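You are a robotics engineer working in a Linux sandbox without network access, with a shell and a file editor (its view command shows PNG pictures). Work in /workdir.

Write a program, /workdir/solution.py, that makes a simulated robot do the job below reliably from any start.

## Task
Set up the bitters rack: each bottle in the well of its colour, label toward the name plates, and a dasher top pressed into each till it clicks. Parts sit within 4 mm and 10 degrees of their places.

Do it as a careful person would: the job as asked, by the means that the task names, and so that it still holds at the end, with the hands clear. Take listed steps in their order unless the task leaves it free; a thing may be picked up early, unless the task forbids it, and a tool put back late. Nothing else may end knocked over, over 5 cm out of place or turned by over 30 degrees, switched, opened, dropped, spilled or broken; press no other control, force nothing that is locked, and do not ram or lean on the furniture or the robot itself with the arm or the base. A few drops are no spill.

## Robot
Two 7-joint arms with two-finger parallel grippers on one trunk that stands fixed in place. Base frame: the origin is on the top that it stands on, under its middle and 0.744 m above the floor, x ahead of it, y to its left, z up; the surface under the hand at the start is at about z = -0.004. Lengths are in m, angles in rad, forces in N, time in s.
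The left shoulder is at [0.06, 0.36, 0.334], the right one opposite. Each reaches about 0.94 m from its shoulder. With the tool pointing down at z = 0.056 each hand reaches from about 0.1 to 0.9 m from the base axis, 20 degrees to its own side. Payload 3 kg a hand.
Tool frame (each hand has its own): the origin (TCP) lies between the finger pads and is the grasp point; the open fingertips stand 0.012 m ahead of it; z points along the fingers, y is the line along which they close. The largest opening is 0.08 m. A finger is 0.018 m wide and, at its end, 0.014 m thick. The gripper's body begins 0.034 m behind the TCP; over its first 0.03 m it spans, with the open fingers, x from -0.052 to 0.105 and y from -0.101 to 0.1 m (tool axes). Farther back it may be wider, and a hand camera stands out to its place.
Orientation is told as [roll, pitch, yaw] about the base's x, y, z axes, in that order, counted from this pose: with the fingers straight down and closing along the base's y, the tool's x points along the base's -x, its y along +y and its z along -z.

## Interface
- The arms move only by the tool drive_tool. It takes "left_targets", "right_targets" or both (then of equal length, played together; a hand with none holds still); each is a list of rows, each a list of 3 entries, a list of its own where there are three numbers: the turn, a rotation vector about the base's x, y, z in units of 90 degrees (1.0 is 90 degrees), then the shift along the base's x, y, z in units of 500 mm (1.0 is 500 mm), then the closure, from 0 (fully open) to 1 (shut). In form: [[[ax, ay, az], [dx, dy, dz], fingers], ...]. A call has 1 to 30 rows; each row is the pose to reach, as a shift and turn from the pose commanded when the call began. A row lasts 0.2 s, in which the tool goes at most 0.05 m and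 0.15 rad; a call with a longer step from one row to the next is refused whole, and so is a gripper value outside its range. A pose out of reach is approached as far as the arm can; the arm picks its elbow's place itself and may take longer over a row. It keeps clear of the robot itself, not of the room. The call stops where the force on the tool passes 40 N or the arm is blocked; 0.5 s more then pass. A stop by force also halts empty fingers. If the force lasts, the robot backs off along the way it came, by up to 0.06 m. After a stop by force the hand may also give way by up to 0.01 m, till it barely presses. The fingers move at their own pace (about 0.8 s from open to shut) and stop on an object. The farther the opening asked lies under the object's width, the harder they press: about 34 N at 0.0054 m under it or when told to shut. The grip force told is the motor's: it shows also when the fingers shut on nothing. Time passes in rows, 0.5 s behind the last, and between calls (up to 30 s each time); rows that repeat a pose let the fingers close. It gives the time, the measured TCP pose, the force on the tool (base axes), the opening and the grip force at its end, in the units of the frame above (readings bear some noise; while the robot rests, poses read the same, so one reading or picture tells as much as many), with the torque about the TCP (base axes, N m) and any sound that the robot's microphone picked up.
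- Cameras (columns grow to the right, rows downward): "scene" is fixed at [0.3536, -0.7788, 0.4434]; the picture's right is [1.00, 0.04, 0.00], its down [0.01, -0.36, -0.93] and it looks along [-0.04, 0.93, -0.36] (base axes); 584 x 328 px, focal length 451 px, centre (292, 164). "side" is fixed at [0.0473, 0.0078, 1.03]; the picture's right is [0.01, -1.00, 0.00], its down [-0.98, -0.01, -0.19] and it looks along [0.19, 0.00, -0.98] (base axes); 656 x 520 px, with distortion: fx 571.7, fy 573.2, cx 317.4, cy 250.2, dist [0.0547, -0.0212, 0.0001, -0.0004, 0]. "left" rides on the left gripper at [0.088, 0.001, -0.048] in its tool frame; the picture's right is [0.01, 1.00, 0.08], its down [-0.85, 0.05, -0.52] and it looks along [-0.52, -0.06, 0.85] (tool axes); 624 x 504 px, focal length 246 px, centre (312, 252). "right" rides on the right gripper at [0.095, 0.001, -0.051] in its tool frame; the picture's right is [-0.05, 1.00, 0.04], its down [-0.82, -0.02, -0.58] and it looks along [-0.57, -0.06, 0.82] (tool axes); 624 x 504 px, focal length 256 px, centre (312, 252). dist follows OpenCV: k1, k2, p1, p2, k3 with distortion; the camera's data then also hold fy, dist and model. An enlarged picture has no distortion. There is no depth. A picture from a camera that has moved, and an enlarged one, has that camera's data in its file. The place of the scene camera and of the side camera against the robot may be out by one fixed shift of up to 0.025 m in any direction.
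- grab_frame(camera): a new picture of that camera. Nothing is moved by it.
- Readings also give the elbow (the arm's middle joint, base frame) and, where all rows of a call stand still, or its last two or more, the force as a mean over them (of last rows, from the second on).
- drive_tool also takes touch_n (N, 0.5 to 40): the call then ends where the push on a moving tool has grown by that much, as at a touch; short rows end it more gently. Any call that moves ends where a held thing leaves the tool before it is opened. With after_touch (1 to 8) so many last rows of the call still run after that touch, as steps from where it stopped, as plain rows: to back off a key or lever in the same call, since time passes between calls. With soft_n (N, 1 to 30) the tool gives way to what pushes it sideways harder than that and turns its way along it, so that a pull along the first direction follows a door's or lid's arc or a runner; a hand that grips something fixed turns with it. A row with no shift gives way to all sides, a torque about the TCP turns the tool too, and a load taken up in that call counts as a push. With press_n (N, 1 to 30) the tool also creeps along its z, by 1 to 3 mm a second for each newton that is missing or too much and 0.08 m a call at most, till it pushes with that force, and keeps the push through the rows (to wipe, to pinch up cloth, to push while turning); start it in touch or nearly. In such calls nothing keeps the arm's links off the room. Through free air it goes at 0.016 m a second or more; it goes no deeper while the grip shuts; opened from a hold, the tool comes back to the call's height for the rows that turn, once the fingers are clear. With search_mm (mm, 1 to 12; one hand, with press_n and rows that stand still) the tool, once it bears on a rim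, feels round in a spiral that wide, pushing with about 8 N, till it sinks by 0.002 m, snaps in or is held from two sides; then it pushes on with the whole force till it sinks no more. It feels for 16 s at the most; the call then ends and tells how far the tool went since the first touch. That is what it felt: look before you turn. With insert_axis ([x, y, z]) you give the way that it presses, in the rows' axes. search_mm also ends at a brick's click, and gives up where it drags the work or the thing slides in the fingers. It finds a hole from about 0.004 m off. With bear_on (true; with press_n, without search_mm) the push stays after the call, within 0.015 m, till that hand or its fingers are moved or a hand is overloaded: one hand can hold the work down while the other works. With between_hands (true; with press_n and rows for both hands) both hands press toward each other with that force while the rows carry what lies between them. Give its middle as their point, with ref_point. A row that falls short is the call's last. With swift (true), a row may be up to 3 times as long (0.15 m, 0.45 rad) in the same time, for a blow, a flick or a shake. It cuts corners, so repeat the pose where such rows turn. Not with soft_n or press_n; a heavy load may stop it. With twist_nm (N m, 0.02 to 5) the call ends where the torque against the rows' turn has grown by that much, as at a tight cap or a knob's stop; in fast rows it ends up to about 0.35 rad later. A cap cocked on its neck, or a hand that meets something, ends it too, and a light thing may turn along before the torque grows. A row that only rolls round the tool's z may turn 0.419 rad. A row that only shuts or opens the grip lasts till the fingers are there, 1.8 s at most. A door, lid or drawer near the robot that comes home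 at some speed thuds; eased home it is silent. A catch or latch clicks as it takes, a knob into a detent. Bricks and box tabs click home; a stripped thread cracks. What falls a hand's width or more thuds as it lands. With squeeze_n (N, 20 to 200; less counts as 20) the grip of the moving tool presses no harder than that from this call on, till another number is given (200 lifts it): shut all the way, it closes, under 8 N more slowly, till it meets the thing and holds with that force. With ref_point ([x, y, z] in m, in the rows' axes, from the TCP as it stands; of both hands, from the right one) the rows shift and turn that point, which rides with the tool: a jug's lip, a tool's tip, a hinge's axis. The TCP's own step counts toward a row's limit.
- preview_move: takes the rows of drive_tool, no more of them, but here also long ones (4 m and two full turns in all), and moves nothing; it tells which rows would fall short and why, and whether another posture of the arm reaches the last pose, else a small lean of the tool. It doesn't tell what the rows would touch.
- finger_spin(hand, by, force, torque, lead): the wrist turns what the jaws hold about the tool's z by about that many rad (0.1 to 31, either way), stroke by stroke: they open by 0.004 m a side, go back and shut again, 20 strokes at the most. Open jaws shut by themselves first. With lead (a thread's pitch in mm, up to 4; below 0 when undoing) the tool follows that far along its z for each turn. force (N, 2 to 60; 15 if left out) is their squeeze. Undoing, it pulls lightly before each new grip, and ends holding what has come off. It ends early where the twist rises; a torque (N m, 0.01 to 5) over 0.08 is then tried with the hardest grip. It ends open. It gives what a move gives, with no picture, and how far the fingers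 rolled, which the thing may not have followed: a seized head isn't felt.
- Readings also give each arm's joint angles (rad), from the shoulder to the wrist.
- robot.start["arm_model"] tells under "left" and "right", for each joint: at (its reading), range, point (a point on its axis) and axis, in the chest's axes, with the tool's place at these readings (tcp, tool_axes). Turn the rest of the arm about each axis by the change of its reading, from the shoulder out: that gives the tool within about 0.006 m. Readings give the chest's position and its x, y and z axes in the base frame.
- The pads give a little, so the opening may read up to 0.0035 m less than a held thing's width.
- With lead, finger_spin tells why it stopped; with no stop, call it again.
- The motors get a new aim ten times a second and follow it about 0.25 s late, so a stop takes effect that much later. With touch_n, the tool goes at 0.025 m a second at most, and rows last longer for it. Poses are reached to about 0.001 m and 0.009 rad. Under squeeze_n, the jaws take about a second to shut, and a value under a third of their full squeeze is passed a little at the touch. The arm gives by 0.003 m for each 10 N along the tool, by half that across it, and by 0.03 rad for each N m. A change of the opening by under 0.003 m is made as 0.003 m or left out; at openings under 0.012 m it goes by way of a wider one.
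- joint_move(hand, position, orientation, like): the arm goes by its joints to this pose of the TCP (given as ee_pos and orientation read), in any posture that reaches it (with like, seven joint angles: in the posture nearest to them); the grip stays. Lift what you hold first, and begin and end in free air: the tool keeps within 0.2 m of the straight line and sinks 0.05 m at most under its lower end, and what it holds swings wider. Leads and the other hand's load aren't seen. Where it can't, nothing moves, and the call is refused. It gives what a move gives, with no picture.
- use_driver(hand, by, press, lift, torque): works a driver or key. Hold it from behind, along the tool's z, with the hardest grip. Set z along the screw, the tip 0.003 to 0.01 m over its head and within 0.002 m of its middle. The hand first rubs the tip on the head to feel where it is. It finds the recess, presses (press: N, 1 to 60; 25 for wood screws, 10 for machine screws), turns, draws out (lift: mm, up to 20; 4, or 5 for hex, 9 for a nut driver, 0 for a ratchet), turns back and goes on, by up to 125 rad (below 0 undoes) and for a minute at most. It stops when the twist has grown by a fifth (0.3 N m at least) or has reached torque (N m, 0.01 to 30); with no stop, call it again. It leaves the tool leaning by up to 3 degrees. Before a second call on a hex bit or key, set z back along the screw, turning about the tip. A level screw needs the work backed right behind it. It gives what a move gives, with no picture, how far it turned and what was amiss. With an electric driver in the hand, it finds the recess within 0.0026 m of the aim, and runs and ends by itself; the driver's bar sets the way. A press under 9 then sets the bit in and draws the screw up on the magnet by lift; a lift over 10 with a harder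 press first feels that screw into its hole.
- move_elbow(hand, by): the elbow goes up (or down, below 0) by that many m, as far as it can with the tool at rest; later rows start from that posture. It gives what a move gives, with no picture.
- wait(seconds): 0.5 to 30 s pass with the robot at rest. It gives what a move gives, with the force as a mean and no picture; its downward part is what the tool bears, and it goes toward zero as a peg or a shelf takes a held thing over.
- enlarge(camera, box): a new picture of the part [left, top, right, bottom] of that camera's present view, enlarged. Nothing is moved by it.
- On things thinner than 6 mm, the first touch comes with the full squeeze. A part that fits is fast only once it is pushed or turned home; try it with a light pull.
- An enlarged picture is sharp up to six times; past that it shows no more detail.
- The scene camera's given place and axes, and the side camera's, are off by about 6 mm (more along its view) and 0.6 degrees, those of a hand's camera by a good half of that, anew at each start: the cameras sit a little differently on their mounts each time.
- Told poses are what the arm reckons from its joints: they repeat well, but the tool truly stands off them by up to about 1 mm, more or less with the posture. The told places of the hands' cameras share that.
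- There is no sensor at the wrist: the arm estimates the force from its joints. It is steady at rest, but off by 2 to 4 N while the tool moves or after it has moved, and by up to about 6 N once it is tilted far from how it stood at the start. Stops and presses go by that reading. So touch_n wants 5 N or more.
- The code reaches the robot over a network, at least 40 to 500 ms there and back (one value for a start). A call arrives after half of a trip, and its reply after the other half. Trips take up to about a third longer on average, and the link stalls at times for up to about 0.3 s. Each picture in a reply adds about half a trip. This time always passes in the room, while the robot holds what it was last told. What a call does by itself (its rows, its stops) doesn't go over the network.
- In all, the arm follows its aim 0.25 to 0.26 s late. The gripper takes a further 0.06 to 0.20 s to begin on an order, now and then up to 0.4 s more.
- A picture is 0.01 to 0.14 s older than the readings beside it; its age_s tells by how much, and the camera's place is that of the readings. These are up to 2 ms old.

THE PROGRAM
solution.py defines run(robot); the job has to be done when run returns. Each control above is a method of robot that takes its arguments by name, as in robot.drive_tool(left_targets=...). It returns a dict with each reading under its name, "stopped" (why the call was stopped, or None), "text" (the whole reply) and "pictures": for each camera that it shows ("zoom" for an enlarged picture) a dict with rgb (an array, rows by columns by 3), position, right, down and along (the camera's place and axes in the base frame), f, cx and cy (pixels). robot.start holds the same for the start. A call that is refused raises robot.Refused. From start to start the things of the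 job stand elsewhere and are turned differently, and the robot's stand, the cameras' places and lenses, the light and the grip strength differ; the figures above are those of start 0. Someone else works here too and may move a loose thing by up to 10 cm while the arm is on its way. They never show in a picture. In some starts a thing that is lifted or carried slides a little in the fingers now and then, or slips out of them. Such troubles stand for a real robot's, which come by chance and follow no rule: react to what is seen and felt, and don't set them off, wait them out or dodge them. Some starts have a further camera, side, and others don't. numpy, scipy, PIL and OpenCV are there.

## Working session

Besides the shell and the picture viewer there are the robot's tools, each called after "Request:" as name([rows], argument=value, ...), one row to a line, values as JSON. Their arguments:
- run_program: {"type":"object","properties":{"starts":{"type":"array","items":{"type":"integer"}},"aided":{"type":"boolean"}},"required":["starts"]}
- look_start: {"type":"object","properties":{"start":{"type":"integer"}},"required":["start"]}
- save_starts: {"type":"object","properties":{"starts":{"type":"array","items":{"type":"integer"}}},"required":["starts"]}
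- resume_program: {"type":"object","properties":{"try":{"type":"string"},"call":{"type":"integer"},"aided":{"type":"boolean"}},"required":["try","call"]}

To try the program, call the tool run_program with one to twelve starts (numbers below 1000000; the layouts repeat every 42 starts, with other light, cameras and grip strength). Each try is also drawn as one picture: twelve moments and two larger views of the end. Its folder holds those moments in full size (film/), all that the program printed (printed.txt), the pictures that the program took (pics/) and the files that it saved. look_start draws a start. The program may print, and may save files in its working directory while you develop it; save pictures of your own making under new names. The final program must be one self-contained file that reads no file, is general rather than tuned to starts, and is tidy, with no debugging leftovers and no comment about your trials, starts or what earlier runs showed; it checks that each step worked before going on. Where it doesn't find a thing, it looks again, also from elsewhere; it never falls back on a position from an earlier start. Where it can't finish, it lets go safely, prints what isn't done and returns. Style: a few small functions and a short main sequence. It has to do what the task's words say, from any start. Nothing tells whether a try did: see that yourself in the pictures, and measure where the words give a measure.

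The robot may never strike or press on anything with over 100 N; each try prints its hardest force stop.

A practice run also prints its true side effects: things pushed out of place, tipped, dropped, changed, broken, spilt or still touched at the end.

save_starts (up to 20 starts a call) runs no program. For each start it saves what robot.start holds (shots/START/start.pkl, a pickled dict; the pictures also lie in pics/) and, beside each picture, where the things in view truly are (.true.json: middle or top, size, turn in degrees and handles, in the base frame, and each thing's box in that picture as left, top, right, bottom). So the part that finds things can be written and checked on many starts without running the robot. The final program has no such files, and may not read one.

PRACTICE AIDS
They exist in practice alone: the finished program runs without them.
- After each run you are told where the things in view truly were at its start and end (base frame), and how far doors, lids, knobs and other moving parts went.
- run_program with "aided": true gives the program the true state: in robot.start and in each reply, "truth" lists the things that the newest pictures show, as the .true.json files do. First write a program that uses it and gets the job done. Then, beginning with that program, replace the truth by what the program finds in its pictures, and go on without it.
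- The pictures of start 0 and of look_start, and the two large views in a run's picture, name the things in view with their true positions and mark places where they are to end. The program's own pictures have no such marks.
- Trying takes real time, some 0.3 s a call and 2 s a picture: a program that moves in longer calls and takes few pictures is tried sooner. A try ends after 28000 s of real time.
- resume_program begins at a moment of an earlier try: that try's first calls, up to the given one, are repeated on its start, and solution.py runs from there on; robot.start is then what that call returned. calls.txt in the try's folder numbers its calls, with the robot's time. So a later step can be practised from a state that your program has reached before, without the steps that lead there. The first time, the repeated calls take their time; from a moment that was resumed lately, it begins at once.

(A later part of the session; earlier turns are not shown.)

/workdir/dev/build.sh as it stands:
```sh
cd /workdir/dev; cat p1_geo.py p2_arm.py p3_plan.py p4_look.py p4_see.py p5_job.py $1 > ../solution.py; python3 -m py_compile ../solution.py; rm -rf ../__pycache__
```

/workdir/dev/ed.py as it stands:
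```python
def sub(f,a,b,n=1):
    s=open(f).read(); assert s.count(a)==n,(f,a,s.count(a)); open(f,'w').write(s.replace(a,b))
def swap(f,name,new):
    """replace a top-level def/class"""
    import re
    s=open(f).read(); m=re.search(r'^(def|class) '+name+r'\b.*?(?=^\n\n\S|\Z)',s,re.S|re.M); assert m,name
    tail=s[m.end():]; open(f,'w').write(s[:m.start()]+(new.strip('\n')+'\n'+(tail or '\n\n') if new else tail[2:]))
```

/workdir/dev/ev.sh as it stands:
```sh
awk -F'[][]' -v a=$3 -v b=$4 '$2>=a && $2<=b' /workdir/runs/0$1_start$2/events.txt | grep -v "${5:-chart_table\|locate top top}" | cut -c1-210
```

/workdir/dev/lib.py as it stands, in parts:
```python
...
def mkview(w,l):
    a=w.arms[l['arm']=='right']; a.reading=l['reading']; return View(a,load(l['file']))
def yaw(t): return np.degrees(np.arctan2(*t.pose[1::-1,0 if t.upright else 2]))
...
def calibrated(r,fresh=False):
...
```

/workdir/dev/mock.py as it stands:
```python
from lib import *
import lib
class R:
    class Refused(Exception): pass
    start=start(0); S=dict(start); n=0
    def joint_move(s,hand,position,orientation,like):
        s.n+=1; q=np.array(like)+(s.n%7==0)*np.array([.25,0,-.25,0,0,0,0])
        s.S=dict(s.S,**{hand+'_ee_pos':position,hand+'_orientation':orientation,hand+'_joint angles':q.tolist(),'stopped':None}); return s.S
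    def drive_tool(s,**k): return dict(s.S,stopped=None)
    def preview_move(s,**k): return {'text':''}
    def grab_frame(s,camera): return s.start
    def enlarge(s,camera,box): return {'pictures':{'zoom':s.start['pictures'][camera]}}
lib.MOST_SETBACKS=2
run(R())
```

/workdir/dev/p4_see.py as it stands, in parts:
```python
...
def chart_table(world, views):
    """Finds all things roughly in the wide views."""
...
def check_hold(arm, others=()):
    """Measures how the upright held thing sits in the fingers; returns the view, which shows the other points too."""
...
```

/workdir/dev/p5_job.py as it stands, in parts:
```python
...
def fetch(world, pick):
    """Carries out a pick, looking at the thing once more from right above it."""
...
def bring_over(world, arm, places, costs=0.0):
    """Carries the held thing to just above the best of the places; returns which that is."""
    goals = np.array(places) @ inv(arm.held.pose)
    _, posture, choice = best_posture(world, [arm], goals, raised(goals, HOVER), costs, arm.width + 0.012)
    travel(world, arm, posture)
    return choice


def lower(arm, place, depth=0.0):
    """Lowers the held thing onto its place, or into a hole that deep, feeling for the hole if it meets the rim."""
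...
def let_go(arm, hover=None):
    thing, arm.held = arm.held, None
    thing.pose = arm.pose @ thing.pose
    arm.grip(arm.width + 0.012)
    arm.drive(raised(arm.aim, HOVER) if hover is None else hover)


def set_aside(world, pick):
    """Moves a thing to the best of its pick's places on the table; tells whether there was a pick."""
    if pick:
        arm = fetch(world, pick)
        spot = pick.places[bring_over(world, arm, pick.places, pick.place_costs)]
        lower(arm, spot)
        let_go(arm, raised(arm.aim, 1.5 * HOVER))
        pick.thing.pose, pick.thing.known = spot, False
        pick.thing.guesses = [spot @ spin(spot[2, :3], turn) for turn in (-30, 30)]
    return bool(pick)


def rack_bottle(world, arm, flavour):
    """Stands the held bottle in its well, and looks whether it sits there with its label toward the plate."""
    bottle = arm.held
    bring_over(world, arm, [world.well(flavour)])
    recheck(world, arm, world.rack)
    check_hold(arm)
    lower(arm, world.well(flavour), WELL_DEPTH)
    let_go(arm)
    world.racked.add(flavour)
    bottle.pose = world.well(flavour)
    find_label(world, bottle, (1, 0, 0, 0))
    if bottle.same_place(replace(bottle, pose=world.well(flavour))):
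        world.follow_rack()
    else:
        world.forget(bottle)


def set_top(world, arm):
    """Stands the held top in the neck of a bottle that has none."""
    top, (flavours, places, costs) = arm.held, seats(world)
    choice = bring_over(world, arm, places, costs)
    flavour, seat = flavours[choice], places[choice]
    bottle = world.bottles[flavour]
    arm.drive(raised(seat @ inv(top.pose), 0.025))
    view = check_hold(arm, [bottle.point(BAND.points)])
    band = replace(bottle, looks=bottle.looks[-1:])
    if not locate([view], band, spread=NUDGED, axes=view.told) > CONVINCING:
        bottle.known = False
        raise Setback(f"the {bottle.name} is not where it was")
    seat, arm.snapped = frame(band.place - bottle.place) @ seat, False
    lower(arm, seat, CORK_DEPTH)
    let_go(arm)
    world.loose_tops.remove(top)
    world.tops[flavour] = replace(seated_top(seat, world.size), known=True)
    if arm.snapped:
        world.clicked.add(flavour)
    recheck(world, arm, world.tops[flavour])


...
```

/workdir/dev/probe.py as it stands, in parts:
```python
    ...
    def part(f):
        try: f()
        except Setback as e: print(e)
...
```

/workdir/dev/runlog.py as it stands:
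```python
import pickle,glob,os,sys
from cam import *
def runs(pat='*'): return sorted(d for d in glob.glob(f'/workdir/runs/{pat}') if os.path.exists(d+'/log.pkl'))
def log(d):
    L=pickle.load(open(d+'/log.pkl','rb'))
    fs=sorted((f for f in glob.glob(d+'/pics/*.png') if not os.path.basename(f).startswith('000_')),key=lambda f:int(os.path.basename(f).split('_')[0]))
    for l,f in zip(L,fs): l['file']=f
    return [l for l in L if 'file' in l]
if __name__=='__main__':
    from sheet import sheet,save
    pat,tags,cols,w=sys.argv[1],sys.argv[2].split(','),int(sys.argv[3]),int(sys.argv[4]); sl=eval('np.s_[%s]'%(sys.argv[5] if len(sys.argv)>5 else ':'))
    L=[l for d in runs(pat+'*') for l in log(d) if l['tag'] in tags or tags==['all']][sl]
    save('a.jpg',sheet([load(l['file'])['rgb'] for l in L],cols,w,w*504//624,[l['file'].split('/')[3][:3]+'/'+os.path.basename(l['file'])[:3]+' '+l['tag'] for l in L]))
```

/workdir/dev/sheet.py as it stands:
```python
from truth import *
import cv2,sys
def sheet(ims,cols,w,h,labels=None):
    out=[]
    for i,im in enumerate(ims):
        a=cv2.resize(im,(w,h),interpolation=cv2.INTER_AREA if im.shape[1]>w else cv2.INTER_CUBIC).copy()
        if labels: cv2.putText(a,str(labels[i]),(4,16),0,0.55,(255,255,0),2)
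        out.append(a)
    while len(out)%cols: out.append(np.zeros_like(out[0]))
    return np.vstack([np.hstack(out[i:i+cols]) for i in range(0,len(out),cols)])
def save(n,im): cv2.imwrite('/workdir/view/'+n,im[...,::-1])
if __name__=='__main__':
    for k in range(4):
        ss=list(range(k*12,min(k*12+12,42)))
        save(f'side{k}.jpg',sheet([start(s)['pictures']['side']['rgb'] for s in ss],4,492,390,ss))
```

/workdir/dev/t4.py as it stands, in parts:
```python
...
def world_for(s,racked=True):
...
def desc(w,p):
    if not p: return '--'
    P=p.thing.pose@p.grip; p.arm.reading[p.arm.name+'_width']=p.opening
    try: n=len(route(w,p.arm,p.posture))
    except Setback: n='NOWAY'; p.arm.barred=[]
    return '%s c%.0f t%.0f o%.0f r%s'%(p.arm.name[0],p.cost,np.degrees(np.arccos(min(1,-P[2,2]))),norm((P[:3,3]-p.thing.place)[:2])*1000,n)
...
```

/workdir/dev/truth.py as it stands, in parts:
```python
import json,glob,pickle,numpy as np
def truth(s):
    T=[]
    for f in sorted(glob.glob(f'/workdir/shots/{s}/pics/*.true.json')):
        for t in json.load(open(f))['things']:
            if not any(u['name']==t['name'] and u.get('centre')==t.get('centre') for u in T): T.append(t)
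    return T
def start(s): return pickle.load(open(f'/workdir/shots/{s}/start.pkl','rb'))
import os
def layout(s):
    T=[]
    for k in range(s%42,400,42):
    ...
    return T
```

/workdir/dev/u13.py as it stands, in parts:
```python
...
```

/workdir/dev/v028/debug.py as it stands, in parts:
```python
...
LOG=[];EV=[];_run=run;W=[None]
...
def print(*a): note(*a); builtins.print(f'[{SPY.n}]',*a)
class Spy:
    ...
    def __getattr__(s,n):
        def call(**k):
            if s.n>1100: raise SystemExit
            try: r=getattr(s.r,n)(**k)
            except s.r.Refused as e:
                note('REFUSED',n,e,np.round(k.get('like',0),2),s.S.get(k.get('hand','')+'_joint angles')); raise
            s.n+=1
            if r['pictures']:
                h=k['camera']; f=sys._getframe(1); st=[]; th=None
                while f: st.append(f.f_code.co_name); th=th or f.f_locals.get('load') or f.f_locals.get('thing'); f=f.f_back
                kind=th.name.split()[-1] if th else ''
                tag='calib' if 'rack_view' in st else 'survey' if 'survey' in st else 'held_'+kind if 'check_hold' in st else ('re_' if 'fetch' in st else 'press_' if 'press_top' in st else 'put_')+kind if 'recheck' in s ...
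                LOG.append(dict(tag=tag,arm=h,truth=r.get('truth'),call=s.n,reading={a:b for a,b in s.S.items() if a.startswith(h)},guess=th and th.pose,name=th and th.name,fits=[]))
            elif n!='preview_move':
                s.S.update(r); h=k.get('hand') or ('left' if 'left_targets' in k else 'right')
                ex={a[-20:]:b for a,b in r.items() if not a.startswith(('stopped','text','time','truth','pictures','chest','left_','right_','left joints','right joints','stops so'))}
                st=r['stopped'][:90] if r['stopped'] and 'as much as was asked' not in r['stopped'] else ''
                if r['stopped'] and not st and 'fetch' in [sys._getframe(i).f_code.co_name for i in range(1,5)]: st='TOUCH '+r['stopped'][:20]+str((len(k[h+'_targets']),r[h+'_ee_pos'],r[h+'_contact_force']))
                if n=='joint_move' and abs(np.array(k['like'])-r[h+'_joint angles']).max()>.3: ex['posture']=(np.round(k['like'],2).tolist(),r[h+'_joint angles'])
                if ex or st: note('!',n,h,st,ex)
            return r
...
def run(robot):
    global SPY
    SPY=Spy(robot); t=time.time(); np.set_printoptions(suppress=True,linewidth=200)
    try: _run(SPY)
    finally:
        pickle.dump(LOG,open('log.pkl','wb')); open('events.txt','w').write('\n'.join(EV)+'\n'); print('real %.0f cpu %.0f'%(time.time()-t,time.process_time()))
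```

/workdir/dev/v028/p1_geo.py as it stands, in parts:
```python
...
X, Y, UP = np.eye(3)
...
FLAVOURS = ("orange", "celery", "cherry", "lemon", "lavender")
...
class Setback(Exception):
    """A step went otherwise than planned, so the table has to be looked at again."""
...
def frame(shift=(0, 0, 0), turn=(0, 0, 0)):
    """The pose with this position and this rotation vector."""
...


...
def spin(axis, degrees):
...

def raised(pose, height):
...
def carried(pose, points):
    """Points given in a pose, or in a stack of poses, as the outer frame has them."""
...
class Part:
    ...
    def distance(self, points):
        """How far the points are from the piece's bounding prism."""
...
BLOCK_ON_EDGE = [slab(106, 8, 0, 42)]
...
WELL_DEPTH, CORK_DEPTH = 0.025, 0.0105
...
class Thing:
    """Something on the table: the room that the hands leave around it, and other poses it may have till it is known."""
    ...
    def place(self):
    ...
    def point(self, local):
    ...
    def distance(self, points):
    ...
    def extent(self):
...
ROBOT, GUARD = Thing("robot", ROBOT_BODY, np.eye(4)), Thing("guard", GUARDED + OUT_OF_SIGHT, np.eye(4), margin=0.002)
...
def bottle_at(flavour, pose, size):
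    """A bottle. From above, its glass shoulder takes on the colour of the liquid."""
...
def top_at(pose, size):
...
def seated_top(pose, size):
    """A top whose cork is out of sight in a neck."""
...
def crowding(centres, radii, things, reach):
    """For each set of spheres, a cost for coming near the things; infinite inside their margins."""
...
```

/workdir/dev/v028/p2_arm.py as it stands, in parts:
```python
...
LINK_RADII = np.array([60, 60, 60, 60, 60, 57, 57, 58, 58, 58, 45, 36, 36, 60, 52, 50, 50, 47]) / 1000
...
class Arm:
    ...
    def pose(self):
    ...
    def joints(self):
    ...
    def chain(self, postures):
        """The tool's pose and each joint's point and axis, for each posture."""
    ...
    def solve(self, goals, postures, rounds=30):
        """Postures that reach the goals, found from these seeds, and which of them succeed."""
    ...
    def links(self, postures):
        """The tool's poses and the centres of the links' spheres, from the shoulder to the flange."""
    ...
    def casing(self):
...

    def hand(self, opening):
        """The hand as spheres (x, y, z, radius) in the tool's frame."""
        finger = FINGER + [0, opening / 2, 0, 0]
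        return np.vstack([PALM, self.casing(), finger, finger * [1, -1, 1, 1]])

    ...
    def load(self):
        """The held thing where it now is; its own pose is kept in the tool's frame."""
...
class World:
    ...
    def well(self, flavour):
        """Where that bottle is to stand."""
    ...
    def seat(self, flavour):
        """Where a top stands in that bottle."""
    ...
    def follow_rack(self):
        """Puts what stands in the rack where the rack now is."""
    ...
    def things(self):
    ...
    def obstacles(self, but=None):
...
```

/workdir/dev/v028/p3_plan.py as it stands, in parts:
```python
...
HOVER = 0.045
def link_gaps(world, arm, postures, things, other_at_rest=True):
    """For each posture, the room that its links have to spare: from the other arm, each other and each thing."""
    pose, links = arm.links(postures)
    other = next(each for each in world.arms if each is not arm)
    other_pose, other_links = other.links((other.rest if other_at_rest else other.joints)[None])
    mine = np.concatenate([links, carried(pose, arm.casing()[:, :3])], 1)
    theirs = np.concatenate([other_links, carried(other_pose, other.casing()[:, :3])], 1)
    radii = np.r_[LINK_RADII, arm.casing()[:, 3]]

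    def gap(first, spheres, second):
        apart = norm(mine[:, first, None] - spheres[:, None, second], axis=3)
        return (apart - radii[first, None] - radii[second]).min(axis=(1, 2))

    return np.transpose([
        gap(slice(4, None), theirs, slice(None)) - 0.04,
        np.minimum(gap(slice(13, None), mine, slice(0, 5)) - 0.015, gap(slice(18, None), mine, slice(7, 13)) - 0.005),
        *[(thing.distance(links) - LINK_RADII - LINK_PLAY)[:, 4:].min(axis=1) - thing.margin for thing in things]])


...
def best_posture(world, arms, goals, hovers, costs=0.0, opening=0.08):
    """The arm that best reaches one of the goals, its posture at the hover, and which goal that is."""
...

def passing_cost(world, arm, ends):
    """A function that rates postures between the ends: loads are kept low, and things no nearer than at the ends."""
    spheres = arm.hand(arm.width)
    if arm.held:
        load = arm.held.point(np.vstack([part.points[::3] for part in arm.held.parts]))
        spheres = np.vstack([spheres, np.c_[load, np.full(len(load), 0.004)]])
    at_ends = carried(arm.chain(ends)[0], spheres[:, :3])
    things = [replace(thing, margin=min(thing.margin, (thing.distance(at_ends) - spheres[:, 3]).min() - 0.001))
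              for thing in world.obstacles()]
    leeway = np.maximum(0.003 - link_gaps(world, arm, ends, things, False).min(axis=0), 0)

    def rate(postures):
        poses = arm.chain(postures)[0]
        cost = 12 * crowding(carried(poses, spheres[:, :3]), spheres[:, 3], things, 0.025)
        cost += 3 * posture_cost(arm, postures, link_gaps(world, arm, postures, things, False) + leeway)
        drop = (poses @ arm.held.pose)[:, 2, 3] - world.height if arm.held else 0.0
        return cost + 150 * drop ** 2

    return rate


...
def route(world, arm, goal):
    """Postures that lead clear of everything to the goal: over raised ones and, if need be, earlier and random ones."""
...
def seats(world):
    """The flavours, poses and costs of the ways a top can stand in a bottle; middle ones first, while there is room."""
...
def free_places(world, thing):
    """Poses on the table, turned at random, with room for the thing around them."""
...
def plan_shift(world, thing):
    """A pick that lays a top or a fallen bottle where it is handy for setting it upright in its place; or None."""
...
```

```bash
cd /workdir/dev; export OMP_NUM_THREADS=1; cat > x6.py <<'E'
from t4 import *
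w=world_for(21,False); a=w.arms[0]; q=np.array([-0.946, 1.176, 1.573, 2.855, -0.913, 1.89, -2.468])
w.racked={'orange'}; w.follow_rack()
a.reading['left_joint angles']=q; a.reading['left_width']=.02; P=a.chain(q[None])[0][0]; b=w.bottles['celery']; print(P[:3,3],P[:3,2],P[:3,1],b.place)
b.pose=inv(P)@raised(b.pose,P[2,3]-.1015-b.place[2]); a.held=b
goal=np.array([0.529, 0.499, 0.244, 1.897, -0.162, 1.637, -3.131])
for k in range(2):
  R=[q]+route(w,a,goal)
  for s,e in zip(R,R[1:]):
    Q=np.linspace(s,e,12); T,Lk=a.links(Q); pts=carried(T,b.extent())
    g=(norm(pts[:,:,None]-Lk[:,None,:13],axis=3)-LINK_RADII[:13]).min(1)
    print(e,T[-1,:3,3],'links',(g.min(1)*1000).round(),g.argmin(1),'robot',(ROBOT.distance(pts).min(1)*1000).round())
print([(t.name,t.place[:2]) for t in w.things() if t is not b])
E
python3 x6.py
```

```text
[0.17 0.27 0.14] [-0.28  0.71 -0.64] [-0.93 -0.37 -0.  ] [ 0.17  0.27 -0.01]
[-1.07  1.21  2.07  2.77 -0.49  2.14 -2.49] [0.17 0.27 0.28] links [143. 133. 122. 112. 101.  90.  79.  68.  57.  46.  35.  24.] [0 0 0 0 0 0 0 0 0 0 0 0] robot [54. 56. 59. 62. 67. 70. 70. 70. 69. 67. 64. 62.]
[ 0.5   0.3   0.29  1.8  -0.13  1.92 -3.17] [0.4  0.07 0.29] links [ 24.  41.  63.  88. 112. 140. 171. 205. 207. 209. 211. 212.] [ 0  0  0  0  0  0  0  0 12 12 12 12] robot [ 62.  61.  65.  74.  87. 106. 131. 163. 203. 237. 270. 310.]
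[ 0.53  0.5   0.24  1.9  -0.16  1.64 -3.13] [0.4  0.07 0.15] links [212. 214. 215. 217. 219. 220. 222. 223. 225. 226. 227. 229.] [12 12 12 12 12 12 12 12 12 12 12 12] robot [310. 309. 308. 307. 307. 307. 307. 306. 306. 306. 304. 303.]
[-1.07  1.21  2.07  2.77 -0.49  2.14 -2.49] [0.17 0.27 0.28] links [143. 133. 122. 112. 101.  90.  79.  68.  57.  46.  35.  24.] [0 0 0 0 0 0 0 0 0 0 0 0] robot [54. 56. 59. 62. 67. 70. 70. 70. 69. 67. 64. 62.]
[ 0.5   0.3   0.29  1.8  -0.13  1.92 -3.17] [0.4  0.07 0.29] links [ 24.  41.  63.  88. 112. 140. 171. 205. 207. 209. 211. 212.] [ 0  0  0  0  0  0  0  0 12 12 12 12] robot [ 62.  61.  65.  74.  87. 106. 131. 163. 203. 237. 270. 310.]
[ 0.53  0.5   0.24  1.9  -0.16  1.64 -3.13] [0.4  0.07 0.15] links [212. 214. 215. 217. 219. 220. 222. 223. 225. 226. 227. 229.] [12 12 12 12 12 12 12 12 12 12 12 12] robot [310. 309. 308. 307. 307. 307. 307. 306. 306. 306. 304. 303.]
[('rack', array([0.36, 0.01])), ('walls', array([ 0.31, -0.03])), ('leaflet', array([ 0.48, -0.11])), ('block', array([ 0.2 , -0.11])), ('orange bottle', array([0.42, 0.14])), ('cherry bottle', array([ 0.23, -0.38])), ('lemon bottle', array([0.34, 0.28])), ('lavender bottle', array([ 0.12, -0.2 ])), ('top', array([ 0.25, -0.28])), ('top', array([0.23, 0.06])), ('top', array([ 0.33, -0.35])), ('top', array([ 0.34, -0.21])), ('top', array([ 0.02, -0.21]))]
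```

```bash
cd /workdir/dev; export OMP_NUM_THREADS=1; python3 - <<'E'
from ed import *
sub('p2_arm.py','''    def hand(self, opening):''','''    def burden(self):
        """A sphere round each part of the held thing."""
        parts = self.held.parts if self.held else []
        return [np.r_[self.held.point(part.points.mean(axis=0)), norm(part.half)] for part in parts]

    def hand(self, opening):''',1)
sub('p3_plan.py','''    mine = np.concatenate([links, carried(pose, arm.casing()[:, :3])], 1)
    theirs = np.concatenate([other_links, carried(other_pose, other.casing()[:, :3])], 1)
    radii = np.r_[LINK_RADII, arm.casing()[:, 3]]
''','''    hand = np.vstack([arm.casing(), *arm.burden()])
    mine = np.concatenate([links, carried(pose, hand[:, :3])], 1)
    theirs = np.concatenate([other_links, carried(other_pose, hand[:, :3])], 1)
    radii = np.r_[LINK_RADII, hand[:, 3]]
''',1)
sub('p3_plan.py','''def passing_cost(world, arm, ends):''','''def has_room(world, arm, place):
    """Whether the arm, from where it is, can put the held thing there without touching anything else."""
    goals, hand = (place @ inv(arm.held.pose))[None], arm.hand(arm.width)
    things = [replace(thing, margin=-0.001) for thing in world.obstacles()]
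    gaps = link_gaps(world, arm, arm.solve(goals, arm.joints[None], rounds=5)[0], things)
    return gaps.min() > -0.01 and np.isfinite(crowding(carried(goals, hand[:, :3]), hand[:, 3], things, 0.01)).all()


def passing_cost(world, arm, ends):''',1)
swap('p5_job.py','set_aside','''def put_on_table(world, arm, spots, costs=0.0):
    thing, spot = arm.held, spots[bring_over(world, arm, spots, costs)]
    lower(arm, spot)
    let_go(arm, raised(arm.aim, 1.5 * HOVER))
    thing.pose, thing.known = spot, False
    thing.guesses = [spot @ spin(spot[2, :3], turn) for turn in (-30, 30)]


def set_aside(world, pick):
    """Moves a thing to the best of its pick's places on the table; tells whether there was a pick."""
    if pick:
        put_on_table(world, fetch(world, pick), pick.places, pick.place_costs)
    return bool(pick)
''')
sub('p5_job.py','''    check_hold(arm)
    lower(arm, world.well(flavour), WELL_DEPTH)''','''    check_hold(arm)
    if not has_room(world, arm, world.well(flavour)):
        put_on_table(world, arm, free_places(world, arm.load()))
        raise Setback(f"the {bottle.name} has to be gripped anew")
    lower(arm, world.well(flavour), WELL_DEPTH)''',1)
sub('p5_job.py','''    seat, arm.snapped = frame(band.place''','''    if not has_room(world, arm, seat):
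        raise Setback("the top has to be gripped anew")
    seat, arm.snapped = frame(band.place''',1)
sub('debug.py',"ex={a[-20:]:b","ex={a[-70:]:b",1)
E
cat > x7.py <<'E'
from t4 import *
# has_room on logged holds
n=0;bad=[]
for r in runs('028*'):
    s=int(r.split('start')[1]); w=world_for(s%42); c,L=calibrated(r); w.rack=c.rack; w.bottles={f:bottle_at(f,w.well(f),w.size) for f in FLAVOURS}; w.loose_tops=[]; B=dict(w.bottles)
    for l in L:
        if l['tag']=='held_' and l['fits']:
            a=w.arms[l['arm']=='right']; a.reading=l['reading']; nm,_,P,sc=l['fits'][0]
            if l['fits'][1][3]-.11>sc: P=l['fits'][1][2]
            f=min(FLAVOURS,key=lambda f:norm((w.well(f)-P)[:2,3]))
            if nm=='top':
                w.bottles=B; t=top_at(inv(a.pose)@P,w.size); place=frame(w.seat(f)[:3,3],UP*np.arctan2(P[1,0],P[0,0]))
            else:
                w.bottles={k:B[k] for k in FLAVOURS[:FLAVOURS.index(f)]}; t=bottle_at(f,inv(a.pose)@P,w.size); place=w.well(f)
            a.held=t; n+=1
            if not has_room(w,a,place): bad.append((s,l['call'],nm))
            a.held=None
print(n,bad)
r=runs('027_start105')[0]; w=world_for(21,False); c,L=calibrated(r); l=[l for l in L if l['call']==127][0]; a=w.arms[0]; a.reading=l['reading']; b=w.bottles['celery']; b.pose=inv(a.pose)@l['fits'][1][2]; a.held=b
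print(has_room(w,a,w.well('celery'))); G=free_places(w,a.load())@inv(b.pose); q=best_posture(w,[a],G,raised(G,HOVER),0,.032)[1]; print(len(G),q,route(w,a,q))
w=world_for(33); w.tops={f:seated_top(w.seat(f),w.size) for f in FLAVOURS if f!='lemon'}; t=top_at(frame([.51,-.084,w.height+.019]),w.size); w.loose_tops=[t]
print(desc(w,plan_shift(w,t)))
E
python3 x7.py
```

```text
121 []
False
265 [-0.35  0.29 -0.05  2.46  0.35  1.62 -3.01] [array([ 0.5 ,  0.4 ,  0.28,  1.87, -0.15,  1.75, -3.14]), array([-0.36, -0.05, -0.06,  2.44,  0.35,  1.95, -2.89]), array([-0.35,  0.29, -0.05,  2.46,  0.35,  1.62, -3.01])]
--
```

```bash
cd /workdir/dev; export OMP_NUM_THREADS=1; python3 - <<'E'
from ed import *
sub('debug.py',"    finally:\n","""    finally:
        for nm in ('leaflet','dasher block','bitters rack'):
            c=np.array([u['centre'] for l in LOG for u in l['truth'] or [] if u['name']==nm])
            if len(c) and norm(c[-1]-c[0])>.004: print('SHIFTED',nm,c[-1]-c[0])
        for e in EV:
            if 'up to' in e and 'CONTACT' not in e: builtins.print('CONTACT',e)
""",1)
E
sh build.sh debug.py; timeout 550 python3 mock.py 2>&1 | tail -3; awk 'length>120' p[1-5]_*.py
```

```text
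Not done: the lemon bottle has no top clicked in.
Not done: the lavender bottle is not in its well.
Not done: the lavender bottle has no top clicked in.
```

Request:
run_program(starts=[109,117,105], aided=true)

```text
start 109: the program ran to its end; ended at 1026 s after 549 calls; force stops 0; side effects: none; picture: runs/029_start109/film.png
truly, at the start (base frame, m): bitters rack middle [0.39, 0.097, 0.015], turned -100.0 degrees; orange bitters bottle middle [0.381, 0.359, 0.047], turned -45.0 degrees; celery bitters bottle middle [0.281, -0.227, 0.047], turned 112.0 degrees; cherry bitters bottle middle [0.531, 0.351, 0.047], turned 158.0 degrees; lemon bitters bottle middle [0.377, -0.157, 0.047], turned 126.0 degrees; lavender bitters bottle middle [0.406, 0.442, 0.047], turned 108.0 degrees; dasher top middle [0.16, -0.058, 0.006], turned 172.0 degrees; dasher top middle [0.23, 0.292, 0.006], turned -76.0 degrees; dasher top middle [0.515, 0.159, 0.006], turned -102.0 degrees; dasher top middle [0.531, 0.263, 0.006], turned -93.0 degrees; dasher top middle [0.294, 0.283, 0.006], turned -144.0 degrees; leaflet middle [0.678, 0.164, 0.134], turned -107.0 degrees
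truly, at the end (base frame, m): bitters rack middle [0.39, 0.097, 0.015], turned -100.0 degrees; orange bitters bottle middle [0.428, 0.231, 0.061], turned -100.0 degrees; celery bitters bottle middle [0.416, 0.163, 0.061], turned -101.0 degrees; cherry bitters bottle middle [0.403, 0.095, 0.061], turned -101.0 degrees; lemon bitters bottle middle [0.391, 0.026, 0.061], turned -101.0 degrees; lavender bitters bottle middle [0.378, -0.042, 0.061], turned -100.0 degrees; dasher top middle [0.391, 0.026, 0.12], turned -59.0 degrees; dasher top middle [0.416, 0.163, 0.12], turned 39.0 degrees; dasher top middle [0.403, 0.095, 0.12], turned -51.0 degrees; dasher top middle [0.428, 0.231, 0.12], turned 59.0 degrees; dasher top middle [0.378, -0.042, 0.12], turned 44.0 degrees
[159] Setback: the cherry bottle left the fingers.
[549] real 906 cpu 219

start 117: the program ran to its end; ended at 1118 s after 582 calls; force stops 0; side effects: dasher block was pushed out of place; picture: runs/029_start117/film.png
truly, at the start (base frame, m): bitters rack middle [0.434, -0.015, 0.015], turned -84.0 degrees; orange bitters bottle middle [0.31, 0.243, 0.048], turned -176.0 degrees; celery bitters bottle middle [0.487, -0.273, 0.048], turned -44.0 degrees; cherry bitters bottle middle [0.249, 0.269, 0.048], turned 111.0 degrees; lemon bitters bottle middle [0.278, 0.369, 0.048], turned -146.0 degrees; lavender bitters bottle middle [0.378, -0.276, 0.048], turned -103.0 degrees; dasher top middle [0.392, 0.206, 0.007], turned -13.0 degrees; dasher top middle [0.306, 0.1, 0.007], turned -27.0 degrees; dasher top middle [0.531, -0.033, 0.007], turned 69.0 degrees; dasher top middle [0.157, -0.259, 0.007], turned -131.0 degrees; dasher top middle [0.172, -0.111, 0.007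], turned 24.0 degrees; leaflet middle [0.676, -0.09, 0.122], turned -86.0 degrees
truly, at the end (base frame, m): bitters rack middle [0.434, -0.015, 0.015], turned -84.0 degrees; orange bitters bottle middle [0.432, 0.124, 0.061], turned -83.0 degrees; celery bitters bottle middle [0.44, 0.055, 0.061], turned -84.0 degrees; cherry bitters bottle middle [0.447, -0.014, 0.061], turned -84.0 degrees; lemon bitters bottle middle [0.454, -0.082, 0.061], turned -85.0 degrees; lavender bitters bottle middle [0.463, -0.15, 0.061], turned -84.0 degrees; dasher top middle [0.432, 0.124, 0.121], turned -131.0 degrees; dasher top middle [0.463, -0.15, 0.121], turned -27.0 degrees; dasher top middle [0.447, -0.014, 0.121], turned 112.0 degrees; dasher top middle [0.44, 0.055, 0.121], turned -2.0 degrees; dasher top middle [0.454, -0.082, 0.121], turned 109.0 degrees
[276] Setback: the top left the fingers.
[311] Setback: the top is not where it was.
[582] SHIFTED dasher block [ 0.031  0.    -0.013]
[582] real 992 cpu 263

start 105: the program ran to its end; ended at 975 s after 450 calls; force stops 0; side effects: none; picture: runs/029_start105/film.png
truly, at the start (base frame, m): bitters rack middle [0.359, 0.008, 0.011], turned -109.0 degrees; orange bitters bottle middle [0.228, 0.139, 0.044], turned -59.0 degrees; celery bitters bottle middle [0.17, 0.269, 0.044], turned -127.0 degrees; cherry bitters bottle middle [0.235, -0.384, 0.044], turned -143.0 degrees; lemon bitters bottle middle [0.338, 0.283, 0.044], turned -15.0 degrees; lavender bitters bottle middle [0.12, -0.201, 0.044], turned -124.0 degrees; dasher top middle [0.252, -0.281, 0.002], turned 96.0 degrees; dasher top middle [0.232, 0.056, 0.002], turned 100.0 degrees; dasher top middle [0.334,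 -0.352, 0.002], turned -102.0 degrees; dasher top middle [0.337, -0.208, 0.002], turned 35.0 degrees; dasher top middle [0.024, -0.213, 0.002], turned 81.0 degrees; leaflet middle [0.58, -0.1, 0.127], turned -87.0 degrees
truly, at the end (base frame, m): bitters rack middle [0.359, 0.008, 0.011], turned -109.0 degrees; orange bitters bottle middle [0.417, 0.136, 0.057], turned -109.0 degrees; celery bitters bottle middle [0.395, 0.07, 0.057], turned -109.0 degrees; cherry bitters bottle middle [0.371, 0.004, 0.057], turned -109.0 degrees; lemon bitters bottle middle [0.349, -0.063, 0.057], turned -109.0 degrees; lavender bitters bottle middle [0.327, -0.128, 0.057], turned -109.0 degrees; dasher top middle [0.417, 0.136, 0.118], turned -59.0 degrees; dasher top middle [0.327, -0.128, 0.118], turned -49.0 degrees; dasher top middle [0.371, 0.004, 0.118], turned 111.0 degrees; dasher top middle [0.349, -0.063, 0.118], turned -47.0 degrees; dasher top middle [0.395, 0.07, 0.118], turned -66.0 degrees
[211] Setback: the top is not where it was.
[450] real 837 cpu 196
```

```bash
cd /workdir/dev; export OMP_NUM_THREADS=1; python3 - <<'E'
from lib import *
r=runs('029_start117')[0]; w,L=calibrated(r,True); last=None
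print([(f.name,f.place[:2].round(3).tolist(),round(yaw(f)),f.parts is BLOCK_ON_EDGE) for f in w.fixtures])
for l in L:
    for u in l['truth'] or []:
        if u['name']=='dasher block':
            if last is None or u['centre']!=last[1]: print(last,l['call'],l['tag'],u['centre'],u['yaw'],u['size'],u['tilt'])
            last=(l['call'],u['centre'])
S=[l for l in L if l['tag']=='survey']
for k in range(6,len(S),6):
    w.racked=set(FLAVOURS); chart_table(w,[mkview(w,l) for l in S[k:k+6]]); print(S[k]['call'],[(f.name,f.place[:2].round(3).tolist(),round(yaw(f)),f.parts is BLOCK_ON_EDGE) for f in w.fixtures])
E
sh ev.sh 29 117 220 545 | grep -v held_
```

```text
[('leaflet', [0.588, -0.096], -86, False), ('block', [0.284, -0.072], 90, True), ('walls', [0.392, 0.0], -4, False)]
None 9 survey [0.283, -0.072, 0.017] -91.0 [0.212, 0.042, 0.016] 90
(268, [0.283, -0.072, 0.017]) 281 survey [0.314, -0.072, 0.004] -91.0 [0.212, 0.042, 0.016] 0
281 [('leaflet', [0.588, -0.092], -86, False), ('block', [0.312, -0.08], 90, False), ('walls', [0.392, 0.0], -4, False)]
317 [('leaflet', [0.584, -0.096], -86, False), ('block', [0.312, -0.068], 87, False), ('walls', [0.392, 0.0], -4, False)]
[224] locate put_rack rack 0.95 [ 0.3 -0.3  0. ] [ 0.   0.  -0.1]
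[227] lower [0.5, -0.8, 1.7]
[232] locate bottle lavender bottle 0.55 [1.7 0.3 0. ] [0.  0.  1.1]
[232] plan top [0.472 0.296 0.006] left [-0.07  0.48 -0.07  2.29  0.82  1.04  0.36]
[237] locate re_top top 0.77 [-0.1  0.1  0. ] [ 0.   0.  -0.1]
[241] fetch top l c5.0 w20.7 tilt 45
[259] lower [0.3, 0.0, -0.6]
[262] locate put_top top 0.77 [1.  0.9 0. ] [0. 0. 0.]
[262] plan top [ 0.172 -0.112  0.006] left [0.35 0.57 0.79 2.43 0.29 0.35 1.21]
[268] locate re_top top 0.75 [0.3 0.3 0. ] [ 0.  -0.   0.2]
[272] fetch top l c7.1 w20.4 tilt 28
[276] ! drive_tool left stopped in row 7 (left hand): the held thing left the tool; the commanded pose is now the  {'heard': 'thud'}
[276] Setback: the top left the fingers.
[305] plan top [0.392 0.206 0.006] left [-0.14  0.32  0.23  2.63  1.2   0.77  0.31]
[311] locate re_top top 0.00 [0. 0. 0.] [0. 0. 0.]
[311] Setback: the top is not where it was.
[346] plan top [0.348 0.258 0.006] left [-0.11  0.18  0.61  2.79 -1.13  0.65 -0.3 ]
[352] locate re_top top 0.74 [-0.8  0.3  0. ] [-0.  -0.   0.1]
[356] fetch top l c8.0 w20.4 tilt 28
[367] lower [-0.1, -0.9, 0.6]
[370] locate put_top top 0.78 [-0.1  0.5  0. ] [ 0.  0. -0.]
[370] plan top [ 0.206 -0.144  0.006] right [ 0.68  0.2   0.31  2.72 -0.2   0.77  0.03]
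[377] locate re_top top 0.75 [0.3 0.7 0. ] [ 0. -0.  0.]
[381] fetch top r c12.3 w20.7 tilt 30
[389] lower [0.1, 0.2, -0.2]
[394] plan top [ 0.455 -0.39   0.006] right [-0.59  0.35  0.19  2.55  1.2   0.78  0.35]
[397] locate re_top top 0.76 [-0.4  0.3  0. ] [ 0.   0.  -0.4]
[401] fetch top r c5.9 w20.7 tilt 45
[419] lower [0.4, 0.2, -0.9]
[422] locate put_top top 0.72 [ 0.6 -0.9  0. ] [ 0.  0. -0.]
[422] plan top [0.305 0.1   0.006] right [ 1.    0.44  0.07  2.31 -0.08  0.4   1.61]
[428] locate re_top top 0.74 [ 1.3 -0.9  0. ] [ 0.  -0.   0.1]
[432] fetch top r c14.3 w20.4 tilt 0
[441] lower [-0.1, -0.3, 0.1]
[445] plan top [ 0.424 -0.363  0.006] right [-0.27  0.41 -0.05  2.42  0.76  1.01  0.28]
[448] locate re_top top 0.77 [-0.2 -0.2  0. ] [ 0.   0.  -0.1]
[452] fetch top r c5.7 w20.7 tilt 45
[470] lower [0.2, 0.4, -0.2]
[473] locate put_top top 0.75 [ 1.2 -1.   0. ] [ 0.  0. -0.]
[473] plan top [ 0.157 -0.26   0.006] left [ 0.76  0.71  0.57  2.15 -0.02  0.12 -0.97]
[482] locate re_top top 0.75 [-0.7  0.5  0. ] [ 0.   0.  -2.5]
[486] fetch top l c17.4 w37.5 tilt 25
[502] lower [0.8, -0.3, 0.1]
[507] plan top [0.433 0.33  0.006] left [-0.31  0.4   0.06  2.44  0.8   0.95  0.33]
[511] locate re_top top 0.77 [0.2 0.4 0. ] [ 0.   0.  -0.2]
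[515] fetch top l c6.1 w20.7 tilt 45
[533] lower [0.6, -0.6, -1.1]
[536] locate put_top top 0.77 [3.  0.3 0. ] [ 0.  0. -0.]
[541] locate press_top top 0.74 [ 0.5 -1.4  0. ] [0. 0. 0.]
[543] ! drive_tool left  {'heard': 'snap'}
[545] locate press_top top 0.74 [ 1.2 -0.4  0. ] [0. 0. 0.]
[545] press_top orange
```

```bash
cd /workdir/dev; export OMP_NUM_THREADS=1; sed -n 268,282p ../runs/029_start117/calls.txt | tr '\n' ';'; python3 - <<'E'
from t4 import *
r=runs('029_start117')[0]; c,L=calibrated(r); w=world_for(33); l=[l for l in L if l['call']==268][0]; a=w.arms[0]; a.reading=l['reading']
B=[f for f in w.fixtures if f.name=='block'][0]; h=a.hand(.033); G=a.pose@frame(UP*HOVER)
for P in a.pose,G: print('hand gap',(B.distance(carried(P,h[:,:3]))-h[:,3]).min())
print(link_gaps(w,a,a.joints[None],[B]))
t=min(w.loose_tops,key=lambda t:norm(t.place-G[:3,3])); t.pose=inv(G)@l['fits'][0][2]; a.held=t; w.tops={'cherry':seated_top(w.seat('cherry'),w.size)}
_,places,costs=seats(w); goals=np.array(places)@inv(t.pose); _,q,ch=best_posture(w,[a],goals,raised(goals,HOVER),costs,.032)
R=[a.joints]+route(w,a,q)
for s,e in zip(R,R[1:]): print(e,(a.chain(np.linspace(s,e,6))[0]@t.pose)[:,:3,3].round(2).tolist())
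E
python3 u13.py | tail -32 | cut -c1-130
```

```text
268 529.1 s enlarge;269 530.1 s drive_tool;270 532.6 s drive_tool;271 533.6 s drive_tool;272 535.1 s drive_tool;273 536.1 s preview_move;274 538.3 s drive_tool;275 538.5 s preview_move;276 540.3 s drive_tool;277 542.8 s drive_tool;278 544.8 s joint_move;279 546.7 s joint_move;280 549.3 s joint_move;281 549.5 s grab_frame;282 551.7 s joint_move;021_start26 6 ['row 5'] False er top [0.34 0.21] [(0.49, 0.24, 0.01, 91)]
021_start28 4 ['row 4'] False celery [ 0.12 -0.18] [(0.12, -0.18, 0.05, 0)]
021_start30 4 ['row 4'] False celery [0.33 0.25] []
021_start31 8 ['row 6'] False er top [0.51 0.24] [(0.39, 0.27, 0.0, 91)]
021_start32 6 ['row 13'] True er top [ 0.42 -0.41] [(0.6, -0.23, 0.01, 62)]
021_start32 13 ['row 4'] True er top [ 0.44 -0.36] [(0.5, -0.17, 0.01, 91)]
021_start32 6 ['row 1'] False er top [ 0.4  -0.33] [(0.39, -0.3, 0.01, 91)]
022_start30 8 ['row 7'] True er top [0.36 0.37] [(0.58, 0.29, 0.0, 91)]
022_start39 6 ['row 4'] True er top [ 0.47 -0.36] [(0.46, -0.43, 0.0, 91)]
024_start88 28 ['row 8'] False er top [ 0.45 -0.43] [(0.57, -0.47, 0.01, 62)]
024_start89 6 ['row 8'] True er top [0.29 0.02] [(0.15, 0.04, 0.01, 91)]
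024_start89 12 ['row 4'] True er top [0.15 0.04] [(0.42, 0.08, 0.01, 91)]
024_start89 6 ['row 8'] True er top [0.46 0.21] [(0.67, 0.43, 0.01, 91)]
024_start89 6 ['row 6'] False er top [0.47 0.18] [(0.53, 0.29, 0.01, 91)]
024_start97 10 ['row 6'] True er top [ 0.42 -0.09] [(0.49, 0.44, 0.01, 91)]
024_start97 6 ['row 5'] False er top [ 0.16 -0.42] [(0.43, -0.47, 0.01, 91)]
27_start101 8 ['row 7'] True er top [ 0.38 -0.41] [(0.42, -0.38, 0.0, 91)]
27_start101 6 ['row 4'] False er top [0.45 0.27] [(0.36, 0.36, 0.0, 91)]
27_start105 22 ['row 15'] False er top [ 0.02 -0.21] [(0.31, 0.28, 0.0, 91)]
027_start84 8 ['row 17'] True er top [0.47 0.36] [(0.48, 0.16, 0.01, 91)]
027_start84 8 ['row 7'] True er top [ 0.09 -0.07] [(0.51, -0.43, 0.01, 91)]
027_start98 4 ['row 4'] False lemon [0.28 0.25] []
027_start98 10 ['row 8'] True er top [0.29 0.07] [(0.69, -0.14, -0.73, 91)]
027_start99 4 ['row 4'] False vender [ 0.35 -0.06] [(0.36, -0.06, 0.05, 0)]
027_start99 4 ['row 4'] False er top [ 0.43 -0.39] [(0.43, -0.3, 0.01, 91)]
28_start109 8 ['row 6'] True er top [ 0.16 -0.06] [(0.32, -0.11, 0.01, 91)]
28_start109 20 ['row 20'] True er top [0.29 0.28] [(0.61, -0.16, 0.01, 91)]
28_start111 11 ['row 4'] False er top [ 0.53 -0.15] [(0.56, -0.21, 0.01, 91)]
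28_start117 4 ['row 4'] False er top [0.42 0.41] [(0.35, 0.44, 0.01, 91)]
28_start117 6 ['row 4'] False er top [0.46 0.36] [(0.46, 0.37, 0.01, 67)]
29_start109 4 ['row 4'] False cherry [0.53 0.35] []
29_start117 8 ['row 7'] True er top [ 0.17 -0.11] [(0.21, -0.14, 0.01, 91)]Traceback (most recent call last):
  File "<stdin>", line 3, in <module>
IndexError: list index out of range
```

```bash
cd /workdir/dev; export OMP_NUM_THREADS=1; python3 - <<'E'
from t4 import *
r=runs('029_start117')[0]; c,L=calibrated(r); w=world_for(33); l=[l for l in L if l['call']==268][0]; a=w.arms[0]; a.reading=l['reading']
B=Thing('block',BLOCK_ON_EDGE,frame([.283,-.072,w.height])@spin(UP,-91),1,.005); w.fixtures.append(B); h=a.hand(.033); G=a.pose@frame(UP*HOVER)
for P in a.pose,G: print('hand gap',(B.distance(carried(P,h[:,:3]))-h[:,3]).min())
print(link_gaps(w,a,a.joints[None],[B]))
t=min(w.loose_tops,key=lambda t:norm(t.place-G[:3,3])); t.pose=inv(G)@l['fits'][0][2]; a.held=t; w.tops={'cherry':seated_top(w.seat('cherry'),w.size)}
_,places,costs=seats(w); goals=np.array(places)@inv(t.pose); _,q,ch=best_posture(w,[a],goals,raised(goals,HOVER),costs,.032)
R=[a.joints]+route(w,a,q)
for s,e in zip(R,R[1:]):
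    T=a.chain(np.linspace(s,e,6))[0]; print(e,(T@t.pose)[:,:3,3].round(2).tolist(),(B.distance(carried(T,h[:,:3]))-h[:,3]).min())
E
```

```text
hand gap 0.03686306885967307
hand gap 0.02550150098139222
[[0.15 0.11 0.08]]
[0.04 0.1  1.13 2.44 0.61 0.75 1.12] [[0.19, -0.1, 0.05], [0.2, -0.11, 0.08], [0.2, -0.11, 0.11], [0.2, -0.11, 0.14], [0.2, -0.11, 0.17], [0.19, -0.1, 0.19]] 0.036350481970222136
[-0.19  0.13  0.38  2.35  0.93  1.39 -2.5 ] [[0.19, -0.1, 0.19], [0.25, -0.07, 0.18], [0.31, -0.03, 0.19], [0.35, 0.02, 0.2], [0.4, 0.07, 0.21], [0.43, 0.12, 0.23]] 0.13204734651891312
[-0.17  0.27  0.37  2.35  0.92  1.28 -2.58] [[0.43, 0.12, 0.23], [0.43, 0.12, 0.22], [0.43, 0.12, 0.2], [0.43, 0.12, 0.19], [0.43, 0.12, 0.18], [0.43, 0.12, 0.17]] 0.19846089998839417
```

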